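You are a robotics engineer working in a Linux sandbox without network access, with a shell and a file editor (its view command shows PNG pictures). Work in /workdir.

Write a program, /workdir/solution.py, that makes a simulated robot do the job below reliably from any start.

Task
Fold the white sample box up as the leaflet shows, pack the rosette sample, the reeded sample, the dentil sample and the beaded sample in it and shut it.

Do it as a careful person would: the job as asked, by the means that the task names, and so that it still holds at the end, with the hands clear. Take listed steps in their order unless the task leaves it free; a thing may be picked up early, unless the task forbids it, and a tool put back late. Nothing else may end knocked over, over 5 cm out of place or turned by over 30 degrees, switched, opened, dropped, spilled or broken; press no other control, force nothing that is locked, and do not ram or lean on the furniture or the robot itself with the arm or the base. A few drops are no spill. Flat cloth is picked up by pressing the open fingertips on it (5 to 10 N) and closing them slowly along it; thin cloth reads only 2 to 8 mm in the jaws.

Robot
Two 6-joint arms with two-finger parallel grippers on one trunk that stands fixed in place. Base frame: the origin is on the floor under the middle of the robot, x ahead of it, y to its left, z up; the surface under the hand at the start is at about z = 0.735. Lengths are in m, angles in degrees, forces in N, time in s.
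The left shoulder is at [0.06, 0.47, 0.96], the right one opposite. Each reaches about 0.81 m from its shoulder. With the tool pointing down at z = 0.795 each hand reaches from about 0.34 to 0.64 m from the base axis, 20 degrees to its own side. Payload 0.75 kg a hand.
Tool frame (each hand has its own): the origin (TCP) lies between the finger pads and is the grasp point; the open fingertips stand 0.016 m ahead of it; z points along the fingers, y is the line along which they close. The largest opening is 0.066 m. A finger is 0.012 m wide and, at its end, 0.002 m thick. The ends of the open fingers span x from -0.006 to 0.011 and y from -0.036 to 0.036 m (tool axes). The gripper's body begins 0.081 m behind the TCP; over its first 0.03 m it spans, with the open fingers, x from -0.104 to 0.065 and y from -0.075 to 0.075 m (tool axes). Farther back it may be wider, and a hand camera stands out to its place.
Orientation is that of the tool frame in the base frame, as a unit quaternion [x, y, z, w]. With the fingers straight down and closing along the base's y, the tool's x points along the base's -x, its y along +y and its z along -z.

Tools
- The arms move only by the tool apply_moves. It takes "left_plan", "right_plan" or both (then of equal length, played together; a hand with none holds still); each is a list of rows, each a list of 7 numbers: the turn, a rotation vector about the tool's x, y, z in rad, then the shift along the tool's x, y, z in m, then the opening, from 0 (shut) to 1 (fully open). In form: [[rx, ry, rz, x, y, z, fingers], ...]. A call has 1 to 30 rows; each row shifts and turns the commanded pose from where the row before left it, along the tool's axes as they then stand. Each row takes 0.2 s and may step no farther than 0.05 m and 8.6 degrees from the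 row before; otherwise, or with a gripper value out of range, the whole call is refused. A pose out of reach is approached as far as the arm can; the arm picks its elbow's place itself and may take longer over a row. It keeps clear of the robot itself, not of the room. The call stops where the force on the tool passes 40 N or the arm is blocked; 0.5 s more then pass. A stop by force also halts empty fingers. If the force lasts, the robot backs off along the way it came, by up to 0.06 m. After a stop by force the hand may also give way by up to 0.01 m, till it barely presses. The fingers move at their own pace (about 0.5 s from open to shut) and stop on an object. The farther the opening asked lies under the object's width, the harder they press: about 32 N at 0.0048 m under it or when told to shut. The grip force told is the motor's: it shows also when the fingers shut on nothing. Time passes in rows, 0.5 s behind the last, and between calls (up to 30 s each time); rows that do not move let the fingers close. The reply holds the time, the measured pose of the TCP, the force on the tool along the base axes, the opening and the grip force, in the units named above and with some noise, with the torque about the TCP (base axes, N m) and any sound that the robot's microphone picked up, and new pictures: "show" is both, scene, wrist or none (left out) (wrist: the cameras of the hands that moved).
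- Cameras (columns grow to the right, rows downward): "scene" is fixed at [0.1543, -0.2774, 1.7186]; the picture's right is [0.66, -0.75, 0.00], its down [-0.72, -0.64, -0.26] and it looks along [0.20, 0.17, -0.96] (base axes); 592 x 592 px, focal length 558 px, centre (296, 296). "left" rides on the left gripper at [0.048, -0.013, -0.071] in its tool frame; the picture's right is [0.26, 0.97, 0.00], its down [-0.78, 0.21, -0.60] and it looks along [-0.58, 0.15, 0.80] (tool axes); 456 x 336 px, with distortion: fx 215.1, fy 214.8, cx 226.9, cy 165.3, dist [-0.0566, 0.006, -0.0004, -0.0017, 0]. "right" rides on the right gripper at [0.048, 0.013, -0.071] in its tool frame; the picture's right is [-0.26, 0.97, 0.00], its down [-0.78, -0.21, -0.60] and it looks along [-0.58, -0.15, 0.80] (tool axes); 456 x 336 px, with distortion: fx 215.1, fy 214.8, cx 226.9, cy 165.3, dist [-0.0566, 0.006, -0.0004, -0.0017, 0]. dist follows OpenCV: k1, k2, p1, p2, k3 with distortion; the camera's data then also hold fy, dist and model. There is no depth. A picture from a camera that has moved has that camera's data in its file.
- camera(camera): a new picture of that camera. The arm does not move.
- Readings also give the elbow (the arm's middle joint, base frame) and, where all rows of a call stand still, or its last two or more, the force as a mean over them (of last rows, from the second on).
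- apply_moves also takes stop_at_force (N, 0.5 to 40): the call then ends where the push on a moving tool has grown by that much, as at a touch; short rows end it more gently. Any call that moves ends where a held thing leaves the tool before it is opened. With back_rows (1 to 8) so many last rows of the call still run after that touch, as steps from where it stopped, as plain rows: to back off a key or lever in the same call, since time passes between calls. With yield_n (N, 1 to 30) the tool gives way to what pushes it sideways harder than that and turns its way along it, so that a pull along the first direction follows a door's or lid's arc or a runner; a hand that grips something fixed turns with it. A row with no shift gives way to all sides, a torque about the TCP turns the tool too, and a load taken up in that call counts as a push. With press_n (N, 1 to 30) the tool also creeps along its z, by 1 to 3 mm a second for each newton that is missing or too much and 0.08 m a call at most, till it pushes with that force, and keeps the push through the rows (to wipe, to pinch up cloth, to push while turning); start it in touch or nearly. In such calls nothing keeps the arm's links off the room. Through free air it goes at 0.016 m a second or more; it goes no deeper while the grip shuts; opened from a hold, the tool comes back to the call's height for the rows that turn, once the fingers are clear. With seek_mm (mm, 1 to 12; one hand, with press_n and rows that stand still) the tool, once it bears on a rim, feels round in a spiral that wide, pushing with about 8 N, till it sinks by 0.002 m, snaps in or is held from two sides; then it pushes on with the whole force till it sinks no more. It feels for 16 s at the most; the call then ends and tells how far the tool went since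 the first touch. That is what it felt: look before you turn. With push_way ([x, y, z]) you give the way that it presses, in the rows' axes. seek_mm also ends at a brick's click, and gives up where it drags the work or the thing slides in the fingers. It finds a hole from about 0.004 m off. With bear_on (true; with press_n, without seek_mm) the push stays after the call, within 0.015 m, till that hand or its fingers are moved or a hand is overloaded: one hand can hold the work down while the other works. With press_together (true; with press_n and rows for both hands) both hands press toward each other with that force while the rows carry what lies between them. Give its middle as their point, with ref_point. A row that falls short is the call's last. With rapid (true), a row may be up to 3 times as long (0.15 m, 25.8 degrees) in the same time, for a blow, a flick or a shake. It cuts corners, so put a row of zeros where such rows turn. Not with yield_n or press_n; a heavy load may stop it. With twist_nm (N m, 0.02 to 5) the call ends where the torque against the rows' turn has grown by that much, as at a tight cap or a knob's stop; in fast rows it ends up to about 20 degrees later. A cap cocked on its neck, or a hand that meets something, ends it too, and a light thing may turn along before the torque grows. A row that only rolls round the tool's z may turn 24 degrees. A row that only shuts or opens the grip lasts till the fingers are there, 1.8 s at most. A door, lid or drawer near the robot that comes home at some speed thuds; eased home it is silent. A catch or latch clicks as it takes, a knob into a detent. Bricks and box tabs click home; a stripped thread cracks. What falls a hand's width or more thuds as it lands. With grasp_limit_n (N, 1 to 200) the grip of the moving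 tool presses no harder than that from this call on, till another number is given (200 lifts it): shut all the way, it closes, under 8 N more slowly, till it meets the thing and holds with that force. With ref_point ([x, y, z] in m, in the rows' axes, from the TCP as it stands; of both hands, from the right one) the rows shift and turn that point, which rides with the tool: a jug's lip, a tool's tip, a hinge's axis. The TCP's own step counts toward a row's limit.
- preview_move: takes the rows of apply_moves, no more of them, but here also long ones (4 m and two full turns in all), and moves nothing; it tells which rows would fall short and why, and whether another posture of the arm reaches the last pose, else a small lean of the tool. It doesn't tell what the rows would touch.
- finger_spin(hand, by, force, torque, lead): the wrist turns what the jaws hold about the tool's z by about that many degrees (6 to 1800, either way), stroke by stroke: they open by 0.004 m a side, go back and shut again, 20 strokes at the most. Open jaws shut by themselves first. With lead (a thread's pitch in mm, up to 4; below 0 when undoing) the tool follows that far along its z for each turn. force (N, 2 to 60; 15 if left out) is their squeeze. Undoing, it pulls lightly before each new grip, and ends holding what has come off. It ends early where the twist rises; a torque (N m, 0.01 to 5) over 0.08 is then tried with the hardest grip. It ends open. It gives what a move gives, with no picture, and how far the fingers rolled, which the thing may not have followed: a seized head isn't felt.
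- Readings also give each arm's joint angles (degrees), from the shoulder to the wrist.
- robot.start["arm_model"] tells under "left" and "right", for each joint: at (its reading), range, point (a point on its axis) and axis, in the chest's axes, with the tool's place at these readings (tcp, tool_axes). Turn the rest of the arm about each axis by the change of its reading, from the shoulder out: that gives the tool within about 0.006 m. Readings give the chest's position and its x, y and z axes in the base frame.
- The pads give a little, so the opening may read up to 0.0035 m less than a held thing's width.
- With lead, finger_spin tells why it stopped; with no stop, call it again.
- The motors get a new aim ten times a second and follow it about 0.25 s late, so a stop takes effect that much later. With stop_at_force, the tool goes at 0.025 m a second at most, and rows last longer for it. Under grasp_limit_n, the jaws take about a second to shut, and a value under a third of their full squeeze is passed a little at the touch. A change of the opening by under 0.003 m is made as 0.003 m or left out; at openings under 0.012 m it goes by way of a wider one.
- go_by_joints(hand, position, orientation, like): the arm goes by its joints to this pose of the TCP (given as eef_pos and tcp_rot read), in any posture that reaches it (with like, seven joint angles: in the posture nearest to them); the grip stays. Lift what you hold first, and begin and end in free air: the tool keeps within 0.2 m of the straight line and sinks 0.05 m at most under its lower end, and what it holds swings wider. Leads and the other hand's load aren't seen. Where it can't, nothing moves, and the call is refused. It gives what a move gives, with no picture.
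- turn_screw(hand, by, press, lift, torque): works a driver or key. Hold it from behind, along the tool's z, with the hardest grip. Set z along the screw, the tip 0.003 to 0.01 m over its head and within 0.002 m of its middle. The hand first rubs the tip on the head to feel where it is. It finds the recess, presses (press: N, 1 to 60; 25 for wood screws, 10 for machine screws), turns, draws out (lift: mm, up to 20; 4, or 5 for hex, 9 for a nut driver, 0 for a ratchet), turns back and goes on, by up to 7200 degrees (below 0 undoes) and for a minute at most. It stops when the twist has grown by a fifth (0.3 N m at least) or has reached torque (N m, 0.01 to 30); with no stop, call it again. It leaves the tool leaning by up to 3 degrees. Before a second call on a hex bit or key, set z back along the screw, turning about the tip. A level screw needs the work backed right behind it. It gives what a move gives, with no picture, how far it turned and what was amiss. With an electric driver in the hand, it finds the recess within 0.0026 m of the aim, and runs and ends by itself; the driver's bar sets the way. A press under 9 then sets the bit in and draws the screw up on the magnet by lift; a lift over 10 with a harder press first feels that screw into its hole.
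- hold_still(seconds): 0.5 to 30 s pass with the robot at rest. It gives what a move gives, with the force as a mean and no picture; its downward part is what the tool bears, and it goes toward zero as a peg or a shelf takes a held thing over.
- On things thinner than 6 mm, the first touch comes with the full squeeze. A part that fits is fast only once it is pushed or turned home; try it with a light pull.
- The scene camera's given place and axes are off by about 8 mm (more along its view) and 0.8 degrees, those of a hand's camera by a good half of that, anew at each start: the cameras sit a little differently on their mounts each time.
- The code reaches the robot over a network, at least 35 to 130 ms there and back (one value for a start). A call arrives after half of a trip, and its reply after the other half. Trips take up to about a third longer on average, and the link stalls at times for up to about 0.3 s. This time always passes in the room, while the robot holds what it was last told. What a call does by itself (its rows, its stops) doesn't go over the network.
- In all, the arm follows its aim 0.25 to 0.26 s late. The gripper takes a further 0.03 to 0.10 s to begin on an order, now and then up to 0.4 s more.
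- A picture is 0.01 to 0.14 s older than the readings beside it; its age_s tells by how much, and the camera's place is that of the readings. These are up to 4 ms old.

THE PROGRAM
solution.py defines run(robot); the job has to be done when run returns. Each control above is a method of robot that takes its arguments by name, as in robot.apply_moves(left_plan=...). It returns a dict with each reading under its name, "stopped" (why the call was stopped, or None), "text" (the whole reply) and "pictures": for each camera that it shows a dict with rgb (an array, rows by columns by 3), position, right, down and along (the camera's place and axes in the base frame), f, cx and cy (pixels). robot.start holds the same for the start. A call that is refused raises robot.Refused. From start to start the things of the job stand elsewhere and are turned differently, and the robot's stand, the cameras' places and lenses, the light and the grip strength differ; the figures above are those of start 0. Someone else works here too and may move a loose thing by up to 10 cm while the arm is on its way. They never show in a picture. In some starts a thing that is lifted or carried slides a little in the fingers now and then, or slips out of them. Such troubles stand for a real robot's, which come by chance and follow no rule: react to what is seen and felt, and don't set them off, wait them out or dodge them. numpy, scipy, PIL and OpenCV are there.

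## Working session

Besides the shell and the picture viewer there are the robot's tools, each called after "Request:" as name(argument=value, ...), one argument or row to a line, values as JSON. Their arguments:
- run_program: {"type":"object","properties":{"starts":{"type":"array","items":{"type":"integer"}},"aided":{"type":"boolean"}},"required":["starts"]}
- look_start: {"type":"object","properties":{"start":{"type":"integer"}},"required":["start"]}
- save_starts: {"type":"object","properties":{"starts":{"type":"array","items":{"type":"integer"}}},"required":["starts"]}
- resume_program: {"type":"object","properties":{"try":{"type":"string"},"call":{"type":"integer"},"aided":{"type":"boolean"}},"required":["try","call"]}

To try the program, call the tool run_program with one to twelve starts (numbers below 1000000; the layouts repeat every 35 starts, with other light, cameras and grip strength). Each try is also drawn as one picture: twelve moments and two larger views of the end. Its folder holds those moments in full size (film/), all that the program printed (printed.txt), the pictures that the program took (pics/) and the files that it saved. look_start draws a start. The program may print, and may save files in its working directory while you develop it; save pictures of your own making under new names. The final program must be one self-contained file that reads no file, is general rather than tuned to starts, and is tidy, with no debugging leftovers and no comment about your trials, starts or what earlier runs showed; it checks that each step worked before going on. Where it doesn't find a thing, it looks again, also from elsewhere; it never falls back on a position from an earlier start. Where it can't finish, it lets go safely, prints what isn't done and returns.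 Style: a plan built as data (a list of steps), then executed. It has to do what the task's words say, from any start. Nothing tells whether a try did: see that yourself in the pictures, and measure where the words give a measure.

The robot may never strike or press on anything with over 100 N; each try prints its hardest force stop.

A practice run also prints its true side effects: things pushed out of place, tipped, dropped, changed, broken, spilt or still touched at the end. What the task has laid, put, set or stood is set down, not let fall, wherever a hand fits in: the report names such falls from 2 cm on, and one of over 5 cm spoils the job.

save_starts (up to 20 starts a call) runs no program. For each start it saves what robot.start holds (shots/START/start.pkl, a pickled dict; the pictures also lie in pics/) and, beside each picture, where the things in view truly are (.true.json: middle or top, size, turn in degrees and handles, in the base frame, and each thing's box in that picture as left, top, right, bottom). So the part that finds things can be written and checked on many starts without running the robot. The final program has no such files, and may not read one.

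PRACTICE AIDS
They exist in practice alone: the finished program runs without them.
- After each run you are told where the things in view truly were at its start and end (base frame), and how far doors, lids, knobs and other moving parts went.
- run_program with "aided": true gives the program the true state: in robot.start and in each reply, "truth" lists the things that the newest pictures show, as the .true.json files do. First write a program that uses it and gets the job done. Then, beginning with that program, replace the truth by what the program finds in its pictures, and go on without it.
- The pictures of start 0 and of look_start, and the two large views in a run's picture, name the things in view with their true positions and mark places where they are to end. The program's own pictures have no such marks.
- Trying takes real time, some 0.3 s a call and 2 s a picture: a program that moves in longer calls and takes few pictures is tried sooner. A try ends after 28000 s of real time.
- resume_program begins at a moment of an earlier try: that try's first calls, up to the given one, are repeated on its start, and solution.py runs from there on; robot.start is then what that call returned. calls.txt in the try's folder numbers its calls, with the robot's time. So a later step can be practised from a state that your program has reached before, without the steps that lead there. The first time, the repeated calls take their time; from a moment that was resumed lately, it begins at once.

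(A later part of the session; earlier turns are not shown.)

View /tmp/t.png

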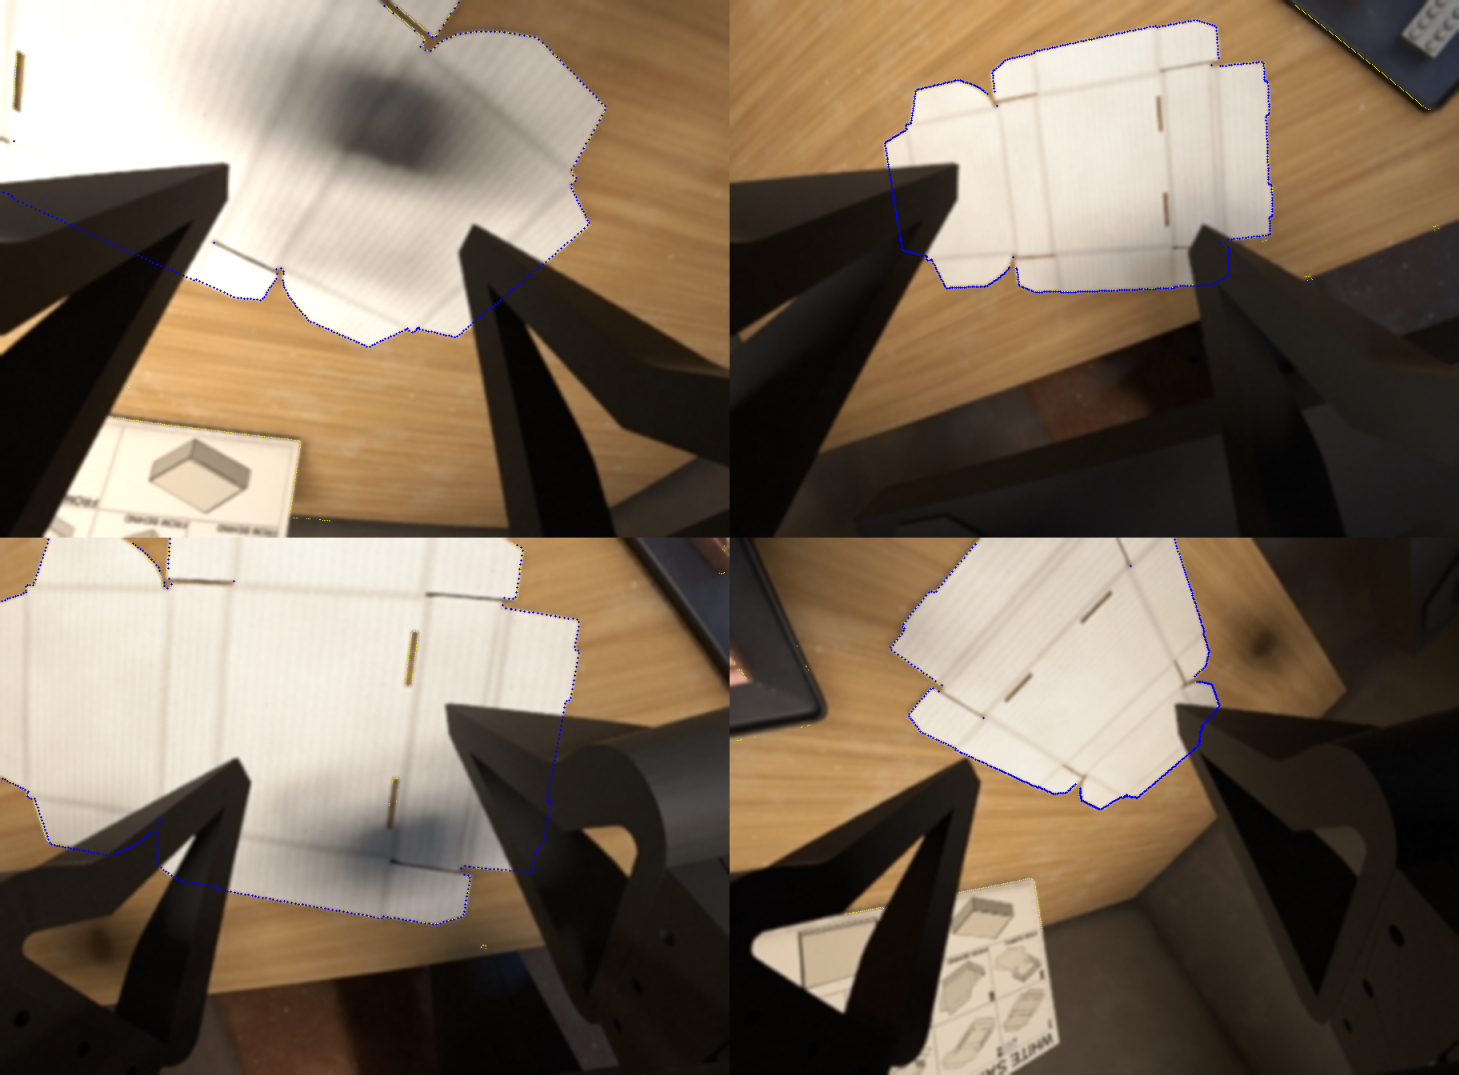

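```bash
cd /workdir; ls; wc -l src/*
```

```text
__pycache__
build.sh
cal1.pkl
cal1.py
cal2.py
cal3.py
dev.py
devrun.py
dv.py
ed.py
fing.py
kin.py
last.sh
m2.py
main.py
mock.py
mock2.py
mont.py
mot.py
ops.py
pics
reach.py
rect.py
rect2.py
runs
search.py
shots
solution.py
src
start0
t1.py
t2.py
t3.py
tile.py
v
vis.py
  414 src/a_base.py
  117 src/b_box.py
  216 src/c_vision.py
   43 src/d_calib.py
  238 src/e_job.py
  437 src/f_fold.py
 1465 total
```

```bash
cd /workdir; cat src/a_base.py src/b_box.py
```

```text
"""Fold the white sample box as the leaflet shows, pack the four samples in it and shut it.

Lengths are in metres, angles in degrees (joint vectors in radians), forces in newtons.
The box's own frame has its origin under the middle of its base, u to its right, v toward the lid
and z up. Every hinge's angle is 0 in the flat blank and 90 in the finished box.
"""
import re
from collections import namedtuple
from contextlib import contextmanager, suppress
from dataclasses import dataclass, field, replace

import cv2
import numpy as np
from scipy import ndimage
from scipy.optimize import least_squares
from scipy.spatial import cKDTree
from scipy.spatial.transform import Rotation

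TABLE = 0.735
CARD = 0.003
WALL_TOP = 0.0502
WIDEST = 0.066
UP = np.array([0.0, 0.0, 1.0])


class Trouble(Exception):
    """Something did not go as it should; the step may be tried again."""


class Slipped(Trouble):
    """What the jaws held has left them."""


# ---------------------------------------------------------------------------------- geometry

def wrap(angle):
    return (angle + 180) % 360 - 180


def arrow(angle):
    """Unit vector in a plane."""
    return np.array([np.cos(np.radians(angle)), np.sin(np.radians(angle))])


def heading(azimuth):
    """Level unit vector."""
    return np.append(arrow(azimuth), 0)


def spin(axis, radians):
    """Rotation matrix about a unit axis."""
    x, y, z = axis
    k = np.array([[0, -z, y], [z, 0, -x], [-y, x, 0]])
    return np.eye(3) + np.sin(radians) * k + (1 - np.cos(radians)) * k @ k


def yawed(angle):
    return spin(UP, np.radians(angle))


def rotvec(matrix):
    return Rotation.from_matrix(matrix).as_rotvec()


def turned(vector):
    return Rotation.from_rotvec(vector).as_matrix()


def steps(start, end, count):
    """Even steps from start (left out) to end."""
    return np.linspace(start, end, max(1, int(count)) + 1)[1:]


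def tool(jaw, lean=0.0, toward=None):
    """Axes of a tool that points down, closes along azimuth jaw and leans toward an azimuth."""
    toward = jaw if toward is None else toward
    tilt = spin(heading(toward + 90), np.radians(lean))
    return tilt @ yawed(jaw - 90) @ np.diag([-1.0, 1.0, -1.0])


def outer_finger(azimuth):
    """Which finger (+1 or -1) of a leaning() tool stands toward the azimuth."""
    return 1 if abs(wrap(azimuth - 90)) <= 90 else -1


def leaning(azimuth, lean):
    """Axes of a tool that closes along an azimuth and leans toward it, its bracket ahead."""
    return tool(azimuth if outer_finger(azimuth) > 0 else azimuth + 180, lean, azimuth)


# ------------------------------------------------------------------------------------ motion

JOINTS = [0, 1, 3, 4, 5, 6]                                 # the readings that are real joints
SLACK = np.radians([0.17, 1.03, 0.45, 0.2, 0.3, 0.25])      # lag of each joint from friction
STIFFNESS = np.array([100.0, 140, 200, 40, 80, 20])         # N m per radian
FINGERTIP = np.array([0.0035, 0.0, 0.016])


class Arm:
    """Kinematics of one arm."""

    def __init__(self, start, side):
        model, chest = start["arm_model"][side], np.array(start["chest position"])
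        axes = np.array(model["axis"])[JOINTS]
        self.axes = axes / np.linalg.norm(axes, axis=1, keepdims=True)
        self.points = np.array(model["point"])[JOINTS] + chest
        self.rest = np.radians(model["at"])[JOINTS]
        self.limits = np.radians(np.array(model["range"])[JOINTS])
        self.tcp = np.array(model["tcp"]) + chest
        self.tool = Rotation.from_matrix(np.array(model["tool_axes"]).T).as_matrix()

    def forward(self, joints):
        """Place of the TCP, axes of the tool and the Jacobian."""
        turn, shift, axes, points = np.eye(3), np.zeros(3), [], []
        for axis, point, angle in zip(self.axes, self.points, joints - self.rest):
            axes.append(turn @ axis)
            points.append(turn @ point + shift)
            own = spin(axis, angle)
            shift, turn = shift + turn @ (point - own @ point), turn @ own
        place = turn @ self.tcp + shift
        return place, turn @ self.tool, np.hstack([np.cross(axes, place - points), axes]).T

    def inverse(self, place, axes, joints):
        """Joints near the given ones that reach a pose."""
        for _ in range(40):
            at, frame, jacobian = self.forward(joints)
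            error = np.append(place - at, rotvec(axes @ frame.T))
            if np.abs(error).max() < 1e-5:
                return joints
            step = np.linalg.solve(jacobian.T @ jacobian + 1e-6 * np.eye(6), jacobian.T @ error)
            joints = joints + step / max(1, np.abs(step).max() / 0.3)
        raise Trouble("a place is out of reach")

    def margin(self, joints):
        """Degrees left to the nearest joint limit."""
        return np.degrees(min((joints - self.limits[:, 0]).min(), (self.limits[:, 1] - joints).min()))


@dataclass
class Way:
    """Where a fingertip is to be: that of finger +1 or -1, or with 0 the middle between them."""
    point: np.ndarray
    axes: np.ndarray
    opening: float = 0.0
    finger: int = 0
    force: np.ndarray = field(default_factory=lambda: np.zeros(3))
    rows: int = 0               # rows to get there in; 0 takes as many as the distance asks for
    squeeze: bool = False       # order the jaws shut, though they stand at the opening

    @property
    def tip(self):
        return FINGERTIP + [0, self.finger * self.opening / 2, 0]

    @property
    def tcp(self):
        return self.point - self.axes @ self.tip

    def shifted(self, by, **changes):
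        return replace(self, point=self.point + by, **changes)

    def backed(self, distance, **changes):
        """Drawn back along the fingers."""
        return self.shifted(-self.axes[:, 2] * distance, **changes)


class Hand:
    """One arm, moved in true coordinates with its friction, sag and zero errors taken out."""

    def __init__(self, rig, side):
        self.rig, self.side = rig, side
        self.sign = 1 if side == "left" else -1
        self.arm = Arm(rig.reply, side)
        self.zero = np.zeros(6)         # true joint angles less the read ones
        self.mount = np.zeros(6)        # shift and turn of the camera from its told place
        self.sag, self.sag_count = np.zeros(6), 0
        self.tip, self.order = FINGERTIP, 1.0
        self.parked = False
        self.resync()

    def reading(self, name):
        return self.rig.reply[f"{self.side}_{name}"]

    @property
    def opening(self):
        return self.reading("opening")

    def joints(self):
        """The read joint angles, refined by the finer reading of the TCP."""
        joints = np.radians(self.reading("joint angles"))[JOINTS]
        place, _, jacobian = self.arm.forward(joints)
        linear = jacobian[:3]
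        miss = np.array(self.reading("eef_pos")) - place
        return joints + linear.T @ np.linalg.solve(linear @ linear.T + 0.01 * np.eye(3), miss)

    def pose(self, joints):
        return self.arm.forward(joints + self.zero)[:2]

    def fingertip(self, joints=None):
        place, axes = self.pose(self.joints() if joints is None else joints)
        return place + axes @ self.tip

    def aimed(self):
        """The present aim, as a way without force."""
        place, axes = self.pose(self.aim)
        return Way(place + axes @ FINGERTIP, axes, self.order * WIDEST)

    def resync(self):
        """Take the measured pose as the commanded one, as the robot does at a stop."""
        self.aim = self.joints()
        self.sent = self.arm.forward(self.aim)[:2]
        self.drift, self.extra, self.force = np.zeros(6), np.zeros(6), np.zeros(3)

    def follow(self, place, axes, joints):
        joints = self.arm.inverse(place, axes, joints + self.zero) - self.zero
        if self.arm.margin(joints) < -20:
            raise Trouble("a place lies beyond the joints' limits")
        return joints

    def posture(self, way):
        """Joints that reach a way with the elbow up and the wrist not flipped."""
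        reach = way.tcp - self.arm.points[1]
        swing = np.arctan2(reach[1], reach[0])
        roll = np.arctan2(-way.axes[1, 0], -way.axes[0, 0]) - swing
        seed = np.array([-swing * self.sign, 0.5, 1.0, 0, 1.4, roll * self.sign])
        joints = (self.arm.inverse(way.tcp, way.axes, seed) + np.pi) % (2 * np.pi) - np.pi
        if joints[4] < 0:
            joints[3:] = joints[3] + np.pi, -joints[4], joints[5] + np.pi
        return self.follow(way.tcp, way.axes, (joints - self.zero + np.pi) % (2 * np.pi) - np.pi)

    def margin(self, ways):
        """Degrees left to the joints' limits along a path; negative where it can't be followed."""
        try:
            path = [self.posture(ways[0])]
            for way in ways[1:]:
                path.append(self.follow(way.tcp, way.axes, path[-1]))
        except Trouble:
            return -20.0
        return min(self.arm.margin(joints) for joints in path)

    def rows_to(self, joints, order, force):
        """Rows that bring the joints to an aim and make the fingertip push with a force."""
        joints = np.clip(joints, *(self.arm.limits + [0.02, -0.02]).T)
        self.drift = np.clip(self.drift + (joints - self.aim) / np.radians(0.04), -1, 1)
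        self.aim, self.order, self.force, self.parked = joints, order, force, False
        _, axes, jacobian = self.arm.forward(joints)
        torque = jacobian.T @ np.append(force, np.cross(axes @ self.tip, force))
        command = joints + SLACK * self.drift - self.sag + self.extra + torque / STIFFNESS
        (start, frame), self.sent = self.sent, self.arm.forward(command)[:2]
        shift, turn = self.sent[0] - start, rotvec(frame.T @ self.sent[1])
        count = int(max(np.linalg.norm(shift) / 0.049, np.degrees(np.linalg.norm(turn)) / 8.5)) + 1
        return [[*(turn / count).tolist(), *((frame @ turned(turn * i / count)).T @ shift / count).tolist(),
                 float(np.clip(order, 0, 1))] for i in range(count)]

    def rows_along(self, way, stride=0.02):
        """Rows that take the fingertip straight to a way."""
        self.tip = way.tip
        start, frame = self.fingertip(self.aim), self.pose(self.aim)[1]
        turn, order, force = rotvec(frame.T @ way.axes), self.order, self.force
        count = way.rows or np.ceil(max(np.linalg.norm(way.point - start) / stride,
                                        np.degrees(np.linalg.norm(turn)) / 6))
        rows = []
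        for t in steps(0, 1, count):
            axes = frame @ turned(turn * t)
            joints = self.follow(start + (way.point - start) * t - axes @ way.tip, axes, self.aim)
            shut = way.squeeze or not way.opening
            rows += self.rows_to(joints, 0 if shut else order + (way.opening / WIDEST - order) * t,
                                 force + (way.force - force) * t)
        return rows

    def move(self, *ways, stride=0.02, free=False, **options):
        """Go through ways. After a move in free air the arm's sag is measured anew."""
        if free:
            self.extra = np.zeros(6)
        with self.rig.planning(self):
            rows = [row for way in ways for row in self.rows_along(way, stride)]
        self.rig.play({self: rows}, **options)
        if free:
            self.learn_sag()

    def learn_sag(self):
        error = self.joints() - self.aim
        if self.sag_count < 2 or np.abs(error).max() < np.radians(0.8):
            self.sag_count += 1
            self.sag += error * max(0.3, 1 / self.sag_count)

    def settle(self, within=0.0012, free=True):
        """Nudge the joints till the fingertip is where it should be."""
        for _ in range(3):
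            if np.linalg.norm(self.fingertip() - self.fingertip(self.aim)) < within:
                return
            error = self.aim - self.joints()
            off = np.abs(error) > np.radians(0.06)
            if free and np.abs(error).max() < np.radians(0.8):
                self.sag -= error * (off & (np.sign(error) * self.drift > 0.5))
            else:
                self.extra = self.extra + error * off
            self.drift = np.where(off, np.sign(error), self.drift)
            self.rig.play({self: self.rows_to(self.aim, self.order, self.force)})

    def travel(self, way, height=0.11, **options):
        """Draw back to a height over the table, cross over and come down along the fingers."""
        def raised(low):
            return low.backed(max(0, TABLE + height - low.point[2]) / max(0.5, -low.axes[2, 2]), rows=0)

        self.lift()
        self.extra = np.zeros(6)
        with self.rig.planning(self):
            rows = self.rows_along(raised(self.aimed()), 0.03)
            top, start, order = raised(way), self.aim, self.order
            end = self.posture(top)
            count = max(np.degrees(np.abs(end - start).max()) / 7,
                        np.linalg.norm(top.point - self.fingertip(start)) / 0.035) + 1
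            for t in steps(0, 1, count):
                rows += self.rows_to(start + (end - start) * t, order + (way.opening / WIDEST - order) * t,
                                     np.zeros(3))
            rows += self.rows_along(replace(way, rows=0), 0.025)
        self.rig.play({self: rows}, **options)
        self.learn_sag()

    def approach(self, way, over=0.03, **options):
        """Travel to a way near a surface, slowly at the end, and settle there."""
        self.travel(way.shifted(UP * over), **options)
        self.move(way, stride=0.008, free=True)
        self.settle()

    def press(self, point, axes, force):
        """Set the shut fingertips on a point and bear down on it."""
        way = Way(point, axes, rows=3)
        self.travel(way.shifted(UP * 0.03))
        self.move(way.shifted(UP * 0.006, rows=0), stride=0.008, free=True)
        self.settle(0.002)
        self.move(way, replace(way, force=-UP * force))

    @property
    def pressing(self):
        return self.force[2] < -4

    def lift(self, height=0.02):
        """Come off what the hand bears on, in one row so as not to drag it."""
        if self.pressing:
            way = self.aimed()
            outward = (way.point - self.arm.points[1]) * [1, 1, 0]
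            self.move(way.shifted(UP * height + outward / np.linalg.norm(outward) * 0.006, rows=1))

    @property
    def rest(self):
        return Way(np.array([0.33, 0.3 * self.sign, TABLE + 0.19]), tool(90), WIDEST)

    def park(self, height=0.11):
        if not self.parked:
            self.travel(self.rest, height)
            self.parked = True

    def start(self):
        """Go to rest by the joints, from when on the commanded pose is known exactly."""
        joints = self.posture(self.rest)
        place, axes, _ = self.arm.forward(joints)
        self.rig.take(self.rig.robot.go_by_joints(
            hand=self.side, position=place.tolist(), orientation=Rotation.from_matrix(axes).as_quat().tolist(),
            like=np.insert(np.degrees(joints), 2, 0).tolist()))
        self.drift, self.aim, self.sent, self.parked = np.sign(joints - self.aim), joints, (place, axes), True


class Rig:
    """The link to the robot, with its latest reply."""

    def __init__(self, robot):
        self.robot, self.reply = robot, robot.start
        self.clicks = 0
        self.left, self.right = Hand(self, "left"), Hand(self, "right")

    def other(self, hand):
        return self.right if hand is self.left else self.left

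    @contextmanager
    def planning(self, *hands):
        """Leave the hands as they were if their rows can't be planned."""
        before = [dict(vars(hand)) for hand in hands]
        try:
            yield
        except Trouble:
            for hand, state in zip(hands, before):
                vars(hand).update(state)
            raise

    def take(self, reply):
        self.reply = reply
        self.clicks += sum(line.count("click") for line in re.findall(r"heard:.*", reply["text"]))

    def wait(self, seconds):
        self.take(self.robot.hold_still(seconds=seconds))

    def play(self, plans, **options):
        """Play rows for one hand or both; a stop raises Trouble."""
        total, done = max(len(rows) for rows in plans.values()), 0
        for rows in plans.values():
            rows += [[0.0] * 6 + rows[-1][6:]] * (total - len(rows))
        while done < total:
            part = {f"{hand.side}_plan": rows[done:done + 30] for hand, rows in plans.items()}
            self.take(self.robot.apply_moves(**part, **options))
            done += 30
            if self.reply["stopped"]:
                for hand in (self.left, self.right):
                    hand.resync()
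                row = int((re.findall(r"row (\d+)", self.reply["stopped"]) or [1])[0])
                for hand in plans:
                    hand.order = part[f"{hand.side}_plan"][row - 1][6]
                raise (Slipped if "held thing" in self.reply["stopped"] else Trouble)(self.reply["stopped"])

    def together(self, left_ways, right_ways):
        with self.planning(self.left, self.right):
            plans = {hand: [row for way in ways for row in hand.rows_along(way)]
                     for hand, ways in ((self.left, left_ways), (self.right, right_ways))}
        self.play(plans)


# -------------------------------------------------------------------------------- the things

TRAY, TRAY_FLOOR = np.array([0.21, 0.20, 0.012]), 0.004
BLOCK, DISC = np.array([0.056, 0.036, 0.018]), np.array([0.044, 0.044, 0.017])

# A colour is: log of green over red, log of blue over red, log of brightness, all against the table's.
Sample = namedtuple("Sample", "size rounded colour slot")
SAMPLES = {
    "rosette": Sample(DISC, True, (0.19, 0.50, 0.38), (0.020, -0.029)),
    "reeded": Sample(BLOCK, False, (-0.05, 0.20, 0.2), (-0.005, 0.029)),
    "dentil": Sample(BLOCK, False, (0.02, -0.24, 0.3), (0.047, 0.029)),
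    "beaded": Sample(BLOCK, False, (0.24, 0.61, 0.0), (-0.046, -0.024)),
}
BACKGROUNDS = {"table": (0.0, 0.0, 0.0), "tray": (0.22, 0.62, -0.75), "black": (0.2, 0.5, -1.8)}

SIDE, EAR, FRONT, BACK, LID, WING, FLAP = 0.0916, 0.068, -0.0715, 0.0717, 0.1184, 0.087, 0.252
FOLD, INNER = -0.1187, -0.1252      # the two hinges along the top of the front wall
SIDES = {1: "right", -1: "left"}

Panel = namedtuple("Panel", "parent outward hinge outline")


def cut_blank():
    """The panels of the flat blank: which way and how far out each hinge lies, and the outline."""
    def whole(*half):
        return np.vstack([half, np.array(half)[::-1] * [-1, 1]])

    panels = {
        "base": Panel(None, None, None, whole((0.0925, -0.0725), (0.0925, 0.0727))),
        "front wall": Panel("base", (0, -1), -FRONT, whole((0.0925, -0.1197), (0.0925, -0.0705))),
        "wall top": Panel("front wall", (0, -1), -FOLD, whole((0.089, -0.1264), (0.089, -0.1175))),
        "inner wall": Panel("wall top", (0, -1), -INNER, whole(
            (0.034, -0.170), (0.035, -0.173), (0.067, -0.173), (0.068, -0.170), (0.0865, -0.170), (0.089, -0.124))),
        "back wall": Panel("base", (0, 1), BACK, whole((0.0925, 0.0707), (0.0925, 0.1188))),
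        "lid": Panel("back wall", (0, 1), LID, whole((0.0885, 0.1172), (0.0885, 0.253))),
        "lid flap": Panel("lid", (0, 1), FLAP, whole((0.083, 0.251), (0.072, 0.290))),
    }
    for sign, side in SIDES.items():
        def half(*corners):
            return (np.array(corners) * [sign, 1])[::sign]

        panels[f"{side} side"] = Panel("base", (sign, 0), SIDE, half(
            (0.0905, -0.069), (0.1395, -0.069), (0.1395, 0.069), (0.0905, 0.069)))
        panels[f"{side} front ear"] = Panel(f"{side} side", (0, -1), EAR, half(
            (0.0955, -0.067), (0.0955, -0.1272), (0.128, -0.1272), (0.1378, -0.1075), (0.1378, -0.067)))
        panels[f"{side} back ear"] = Panel(f"{side} side", (0, 1), EAR, half(
            (0.0955, 0.067), (0.1378, 0.067), (0.1378, 0.103), (0.128, 0.1225), (0.0955, 0.1225)))
        panels[f"{side} lid wing"] = Panel("lid", (sign, 0), WING, half(
            (0.086, 0.1235), (0.096, 0.126), (0.104, 0.1312), (0.1115, 0.1398), (0.1183, 0.150),
            (0.1275, 0.1675), (0.1275, 0.230), (0.086, 0.246)))
    return panels


def dotted(outline, gap=0.003):
    """Points along an outline, each with the way that the outline runs there."""
    points, ways = [], []
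    for start, end in zip(outline, np.roll(outline, -1, axis=0)):
        length = np.linalg.norm(end - start)
        count = int(np.ceil(length / gap))
        points.append(start + np.outer((np.arange(count) + 0.5) / count, end - start))
        ways.append(np.tile((end - start) / length, (count, 1)))
    return np.vstack(points), np.vstack(ways)


PANELS = cut_blank()
DOTS = [dotted(panel.outline) for panel in PANELS.values()]
RIM, RIM_WAY = (np.vstack(part) for part in zip(*DOTS))
RIM_PANEL = np.concatenate([np.full(len(points), i) for i, (points, _) in enumerate(DOTS)])


@dataclass(frozen=True)
class Box:
    """Where the box stands and how far each of its hinges is folded."""
    x: float = 0.0
    y: float = 0.0
    yaw: float = 0.0
    angles: dict = field(default_factory=dict)

    def __getitem__(self, hinge):
        return self.angles.get(hinge, 0.0)

    def folded(self, angles):
        return replace(self, angles={**self.angles, **angles})

    def placed(self, pose):
        return Box(*pose, self.angles)

    @property
    def pose(self):
        return np.array([self.x, self.y, self.yaw])

    def way(self, u, v, z=0.0):
        """A direction of the box's frame, in the base frame."""
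        return yawed(self.yaw) @ [u, v, z]

    def at(self, u, v, z=0.0):
        return np.array([self.x, self.y, TABLE]) + self.way(u, v, z)

    def frames(self):
        """For each panel the turn and shift that take its middle plane from the blank to its place."""
        frames = {"base": (yawed(self.yaw), self.at(0, 0, CARD / 2))}
        for name, panel in list(PANELS.items())[1:]:
            (turn, shift), outward = frames[panel.parent], np.append(panel.outward, 0)
            own = spin((outward[1], -outward[0], 0), np.radians(self[name]))
            frames[name] = turn @ own, shift + turn @ (outward - own @ outward) * panel.hinge
        return frames

    def rim(self, eye):
        """Points round each panel's face that is turned toward an eye, and the way the rim runs."""
        turns, shifts = (np.array(part) for part in zip(*self.frames().values()))
        facing = np.sign(((eye - shifts) * turns[:, :, 2]).sum(axis=1))
        shifts = shifts + turns[:, :, 2] * facing[:, None] * CARD / 2
        flat = turns[RIM_PANEL, :, :2]
        return (np.einsum("nij,nj->ni", flat, RIM) + shifts[RIM_PANEL],
                np.einsum("nij,nj->ni", flat, RIM_WAY) * facing[RIM_PANEL, None])
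```

```bash
cd /workdir; cat src/c_vision.py src/d_calib.py
```

```text
# ------------------------------------------------------------------------------------ vision

def sample(image, pixels):
    """Values of an image at the nearest pixels; 0 outside it."""
    x, y = np.rint(pixels).astype(int).T
    inside = (x >= 0) & (y >= 0) & (x < image.shape[1]) & (y < image.shape[0])
    return (image[y * inside, x * inside].T * inside).T


@dataclass(frozen=True)
class Camera:
    place: np.ndarray
    axes: np.ndarray            # columns: right, down, along
    focal: np.ndarray
    centre: np.ndarray
    size: tuple                 # rows, columns
    dist: tuple = (0.0,) * 5

    def nudged(self, change):
        """Shifted and turned a little, in the base frame's axes."""
        return replace(self, place=self.place + change[:3], axes=turned(change[3:6]) @ self.axes)

    def project(self, points):
        local = (points - self.place) @ self.axes
        x, y = np.clip(local[..., :2] / np.maximum(local[..., 2:], 0.001), -3, 3).T
        k1, k2, p1, p2, k3 = self.dist
        r = np.minimum(x * x + y * y, 4)
        swell = 1 + r * (k1 + r * (k2 + r * k3))
        return np.array([x * swell + 2 * p1 * x * y + p2 * (r + 2 * x * x),
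                         y * swell + p1 * (r + 2 * y * y) + 2 * p2 * x * y]).T * self.focal + self.centre

    def cover(self, points):
        """Mask of the pixels that the box covers, from the points round its panels."""
        mask = np.zeros(self.size, np.uint8)
        pixels = np.rint(self.project(points) * 16).astype(np.int32)
        for panel in range(len(PANELS)):
            cv2.fillPoly(mask, [pixels[RIM_PANEL == panel]], 1, shift=4)
        return mask

    def silhouette(self, box):
        """Which rim points stand against the background, their pixels and their outward normals."""
        points, ways = box.rim(self.place)
        pixels = self.project(points)
        along = self.project(points + ways * 0.001) - pixels
        normals = along[:, ::-1] * [-1, 1] / (np.linalg.norm(along, axis=1, keepdims=True) + 1e-9)
        free = 1 - self.cover(points)
        chosen = np.nonzero(sample(free, pixels + 2 * normals) & sample(free, pixels + 4 * normals))[0]
        return chosen, pixels[chosen], normals[chosen]


class View:
    """A picture, with its pixels told apart as card or wood."""

    def __init__(self, picture, hand=None):
        rgb = cv2.GaussianBlur(np.asarray(picture["rgb"], np.float32), (0, 0), 0.8) + 2
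        self.hand = hand
        self.told = Camera(np.array(picture["position"]),
                           Rotation.from_matrix(np.array([picture[k] for k in ("right", "down", "along")]).T).as_matrix(),
                           np.array([picture["f"], picture.get("fy", picture["f"])]),
                           np.array([picture["cx"], picture["cy"]]) - 0.5,
                           rgb.shape[:2], tuple(picture.get("dist", Camera.dist)))
        self.joints = hand and hand.joints()
        self.colour = rgb / self.wood_colour(rgb)
        red, _, blue = np.moveaxis(self.colour, 2, 0)
        paleness = np.log(blue / red)
        self.card = (paleness > 0.25) & (blue > 0.6)
        self.wood = (np.abs(paleness) < 0.17) & (red > 0.3)
        self.edges, self.normals = self.find_edges(blue - red)

    @staticmethod
    def wood_colour(rgb):
        """The table is the broad warm thing in every picture."""
        pixels = rgb[::3, ::3].reshape(-1, 3)
        pixels = pixels[pixels[:, 0] > 0.45 * np.percentile(pixels[:, 0], 90)]
        ratio = pixels[:, 2] / pixels[:, 0]
        return np.median(pixels[ratio < np.percentile(ratio, 15) * 1.2], axis=0)

    def find_edges(self, pale):
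        """Points where card meets wood, finer than a pixel, with their normals toward the wood."""
        slope = np.dstack([cv2.Sobel(pale, cv2.CV_32F, *order) / 8 for order in ((1, 0), (0, 1))])
        steep = np.linalg.norm(slope, axis=2)
        y, x = np.nonzero(steep[3:-3, 3:-3] > 0.04) + np.array([[3], [3]])
        points, normals = np.column_stack([x, y]), -slope[y, x] / steep[y, x, None]
        before, here, after = (ndimage.map_coordinates(steep, (points + d * normals).T[::-1], order=1)
                               for d in (-1, 0, 1))
        points = points + normals * (0.5 * (before - after) / np.minimum(before - 2 * here + after, -1e-6))[:, None]
        keep = ((here >= before) & (here > after) & sample(self.card, points - 2 * normals)
                & (sample(self.wood, points + 2.5 * normals) | sample(self.wood, points + 4 * normals)))
        return points[keep], normals[keep]

    def calibrated(self, zero, mount):
        """The camera's true place, given the joints' zero errors and its own on the mount."""
        (read, read_axes), (true, true_axes) = (self.hand.arm.forward(self.joints + z)[:2] for z in (0, zero))
        turn = true_axes @ read_axes.T
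        camera = replace(self.told, place=true + turn @ (self.told.place - read), axes=turn @ self.told.axes)
        return camera.nudged(np.append(true_axes @ mount[:3], true_axes @ mount[3:]))

    @property
    def camera(self):
        return self.calibrated(self.hand.zero, self.hand.mount) if self.hand else self.told


def search(view, inside, outside, points, outward, middle, spans, strides):
    """The pose on a grid at which an outline best parts two kinds of pixels, and its score."""
    xs, ys, yaws = (m + np.arange(-span, span + stride / 2, stride)
                    for m, span, stride in zip(middle, (spans[0], *spans), (strides[0], *strides)))
    grid, camera, scores = np.array([(x, y, 0) for x in xs for y in ys]), view.camera, []
    for yaw in yaws:
        inner, outer = (camera.project((grid[:, None] + (points + d * outward) @ yawed(yaw).T).reshape(-1, 3))
                        for d in (-1, 1))
        votes = 1.0 * (sample(inside, inner) & sample(outside, outer)) - 0.7 * sample(outside, inner)
        scores.append(votes.reshape(len(grid), -1).mean(axis=1))
    scores = np.array(scores)
    turns, cells = np.nonzero(scores >= scores.max() - 0.02)
    poses, best = np.column_stack([grid[cells, :2], yaws[turns]]), scores[turns, cells].argmax()
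    close = (np.abs(poses - poses[best]) < 4.5 * np.array([strides[0], *strides])).all(axis=1)
    return poses[close].mean(axis=0), scores.max()


def search_box(view, box, spans, strides):
    """Look for the box, folded as it is, round where it was."""
    above = Camera(5 * UP, np.diag([1.0, -1, -1]), np.full(2, 2000.0), np.full(2, 200.0), (400, 400))
    model = box.placed((0, 0, 0))
    chosen, _, normals = above.silhouette(model)
    pick = np.linspace(0, len(chosen) - 1, 90).astype(int)
    outward = np.column_stack([normals[pick] * [1, -1], np.zeros(len(pick))]) * max(0.006, strides[0])
    pose, score = search(view, view.card, view.wood, model.rim(above.place)[0][chosen[pick]], outward,
                         box.pose, spans, strides)
    return box.placed(pose), score


def search_shape(view, inside, outside, size, rounded, middle, span, stride):
    """Look for the top of a block or a disc, first coarsely, then finely."""
    if rounded:
        outward = np.array([heading(a) for a in range(0, 360, 10)])
        points = outward * size[0] / 2
    else:
        corners = np.array([(1, -1), (1, 1), (-1, 1), (-1, -1)]) * size[:2] / 2
        points, ways = (np.pad(part, ((0, 0), (0, 1))) for part in dotted(corners, size[0] / 12))
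        points, outward = points - ways * (points * ways).sum(axis=1, keepdims=True) * 0.25, np.cross(ways, UP)
    points = points + UP * (TABLE + size[2])
    pose, _ = search(view, inside, outside, points, outward * stride, (*middle[:2], 0),
                     (span, 0 if rounded else 90), (stride, 10))
    return search(view, inside, outside, points, outward * stride * 0.45, pose,
                  (1.4 * stride, 0 if rounded else 12), (stride / 5, 1.5))


def find_tray(view, middle, span):
    dark = (view.colour[..., 0] < 0.85) & ~view.wood
    return search_shape(view, dark, view.wood, TRAY, False, middle, span, 0.012)


def find_sample(view, name, middle, span):
    """Each pixel counts as the sample, the table or the tray that it is nearest to in colour."""
    red, green, blue = np.moveaxis(np.log(view.colour), 2, 0)
    shade = np.dstack([green - red, blue - red, np.maximum(red, green)])
    colours = {**{key: kind.colour for key, kind in SAMPLES.items()}, **BACKGROUNDS}
    gaps = np.dstack([(((shade - colour) / [0.05, 0.1, 0.25]) ** 2).sum(axis=2) for colour in colours.values()])
    mask = (gaps.argmin(axis=2) == list(colours).index(name)).astype(np.uint8)
    mask = cv2.morphologyEx(cv2.medianBlur(mask, 3), cv2.MORPH_CLOSE, np.ones((7, 7), np.uint8)) > 0
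    kind = SAMPLES[name]
    return search_shape(view, mask, ~mask, kind.size + UP * TRAY_FLOOR, kind.rounded, middle, span, 0.006)


Fit = namedtuple("Fit", "box camera information matched agreement")


def fit_box(view, box, hinges=(), camera_slack=(0.0004, 0.002), box_slack=(0.02, 5.0), reach=8.0):
    """Pull the box's silhouette onto the picture's edges: its pose, some hinges and the camera give way."""
    slack = np.array([camera_slack[0]] * 3 + [camera_slack[1]] * 3 + [box_slack[0]] * 2 + [box_slack[1]]
                     + [8.0] * len(hinges))
    told, state = view.camera, np.zeros(len(slack))

    def unpack(state):
        change = state * slack
        angles = {name: box[name] + angle for name, angle in zip(hinges, change[9:])}
        return told.nudged(change), box.placed(box.pose + change[6:9]).folded(angles)

    def misses(state):
        camera, moved = unpack(state)
        return ((camera.project(moved.rim(camera.place)[0][chosen]) - targets) * normals).sum(axis=1)

    for within in np.geomspace(reach, 1.0, 9):
        camera, moved = unpack(state)
        chosen, pixels, normals = camera.silhouette(moved)
        weight = 2 * within + 3
        gaps, nearest = cKDTree(np.hstack([view.edges, view.normals * weight])).query(np.hstack([pixels, normals * weight]))
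        near = gaps < 2 * within + 1
        if near.sum() < 20:
            return Fit(box, told, None, 0, 0.0)
        chosen, normals, targets = chosen[near], normals[near], view.edges[nearest[near]]
        miss = misses(state)
        jacobian = np.column_stack([(misses(state + step) - miss) / 0.001 for step in np.eye(len(state)) * 0.001])
        weighted = jacobian.T / (2 * (miss ** 2 + (within / 2) ** 2)) / 4
        information = weighted @ jacobian
        state = state - np.linalg.solve(information + np.eye(len(state)), weighted @ miss + state)
    camera, moved = unpack(state)
    _, pixels, normals = camera.silhouette(moved)
    wrong = sample(view.wood, pixels - 3 * normals) & sample(camera.cover(moved.rim(camera.place)[0]), pixels - 5 * normals)
    wrong = wrong | sample(view.card, pixels + 3 * normals) & sample(view.card, pixels - 3 * normals)
    matched = int((np.abs(miss) < 1).sum())
    return Fit(moved, camera, information / np.outer(slack, slack), matched, matched / (matched + wrong.sum() + 1))


def scan_hinge(view, box, hinge, angles):
    """The box with that angle of a hinge whose silhouette the picture bears out best."""
    camera, edges = view.camera, cKDTree(np.hstack([view.edges, view.normals * 5]))

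    def support(candidate):
        _, pixels, normals = camera.silhouette(candidate)
        gaps = edges.query(np.hstack([pixels, normals * 5]), distance_upper_bound=4)[0]
        return np.maximum(0, 1 - gaps / 4).sum() - 0.5 * sample(view.wood, pixels - 2 * normals).sum()

    return max((box.folded({hinge: angle}) for angle in (box[hinge], *angles)), key=support)


class Calibration:
    """Finds the joints' zero errors and the cameras' seats from pictures of the flat blank."""

    SPREAD = np.array([0.03] * 6 + [0.004] * 3 + [0.008] * 3)       # of one hand's unknowns

    def __init__(self, hands):
        self.hands, self.shots, self.poses = hands, [], []

    def begin(self, box):
        """Start a series of pictures during which the blank lies still."""
        self.poses.append(box.pose)

    def add(self, view):
        box = Box(*self.poses[-1])
        box = search_box(view, box, (0.066, 9), (0.006, 3))[0]
        fit = fit_box(view, box, camera_slack=(0.01, 0.05), box_slack=(1e-5, 1e-3), reach=10)
        if fit.matched < 120 or fit.agreement < 0.8:
            return False
        spread = np.linalg.inv(fit.information[:6, :6] + np.eye(6)) + np.diag([0.0003] * 3 + [0.001] * 3) ** 2
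        self.shots.append((view, fit, np.linalg.cholesky(np.linalg.inv(spread)).T, len(self.poses) - 1))
        return True

    def misses(self, state):
        errors, poses = state[:24].reshape(2, 12) * self.SPREAD, state[24:].reshape(-1, 3)
        rows = [state[:24]]
        for view, fit, weight, series in self.shots:
            error, box = errors[self.hands.index(view.hand)], Box(*poses[series])
            camera, turn = view.calibrated(error[:6], error[6:]), yawed(box.yaw - fit.box.yaw)
            seen = box.at(0, 0) + turn @ (fit.camera.place - fit.box.at(0, 0))
            rows.append(weight @ np.append(seen - camera.place, rotvec(turn @ fit.camera.axes @ camera.axes.T)))
        return np.concatenate(rows)

    def solve(self):
        """Set the hands' errors; returns the blank and how badly each picture fits."""
        known = [np.append(hand.zero, hand.mount) / self.SPREAD for hand in self.hands]
        result = least_squares(self.misses, np.concatenate(known + self.poses), x_scale="jac")
        for hand, error in zip(self.hands, result.x[:24].reshape(2, 12) * self.SPREAD):
            hand.zero, hand.mount = error[:6], error[6:]
        self.poses = list(result.x[24:].reshape(-1, 3))
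        self.result = result
        return Box(*self.poses[-1]), (result.fun[24:].reshape(-1, 6) ** 2).sum(axis=1)
```

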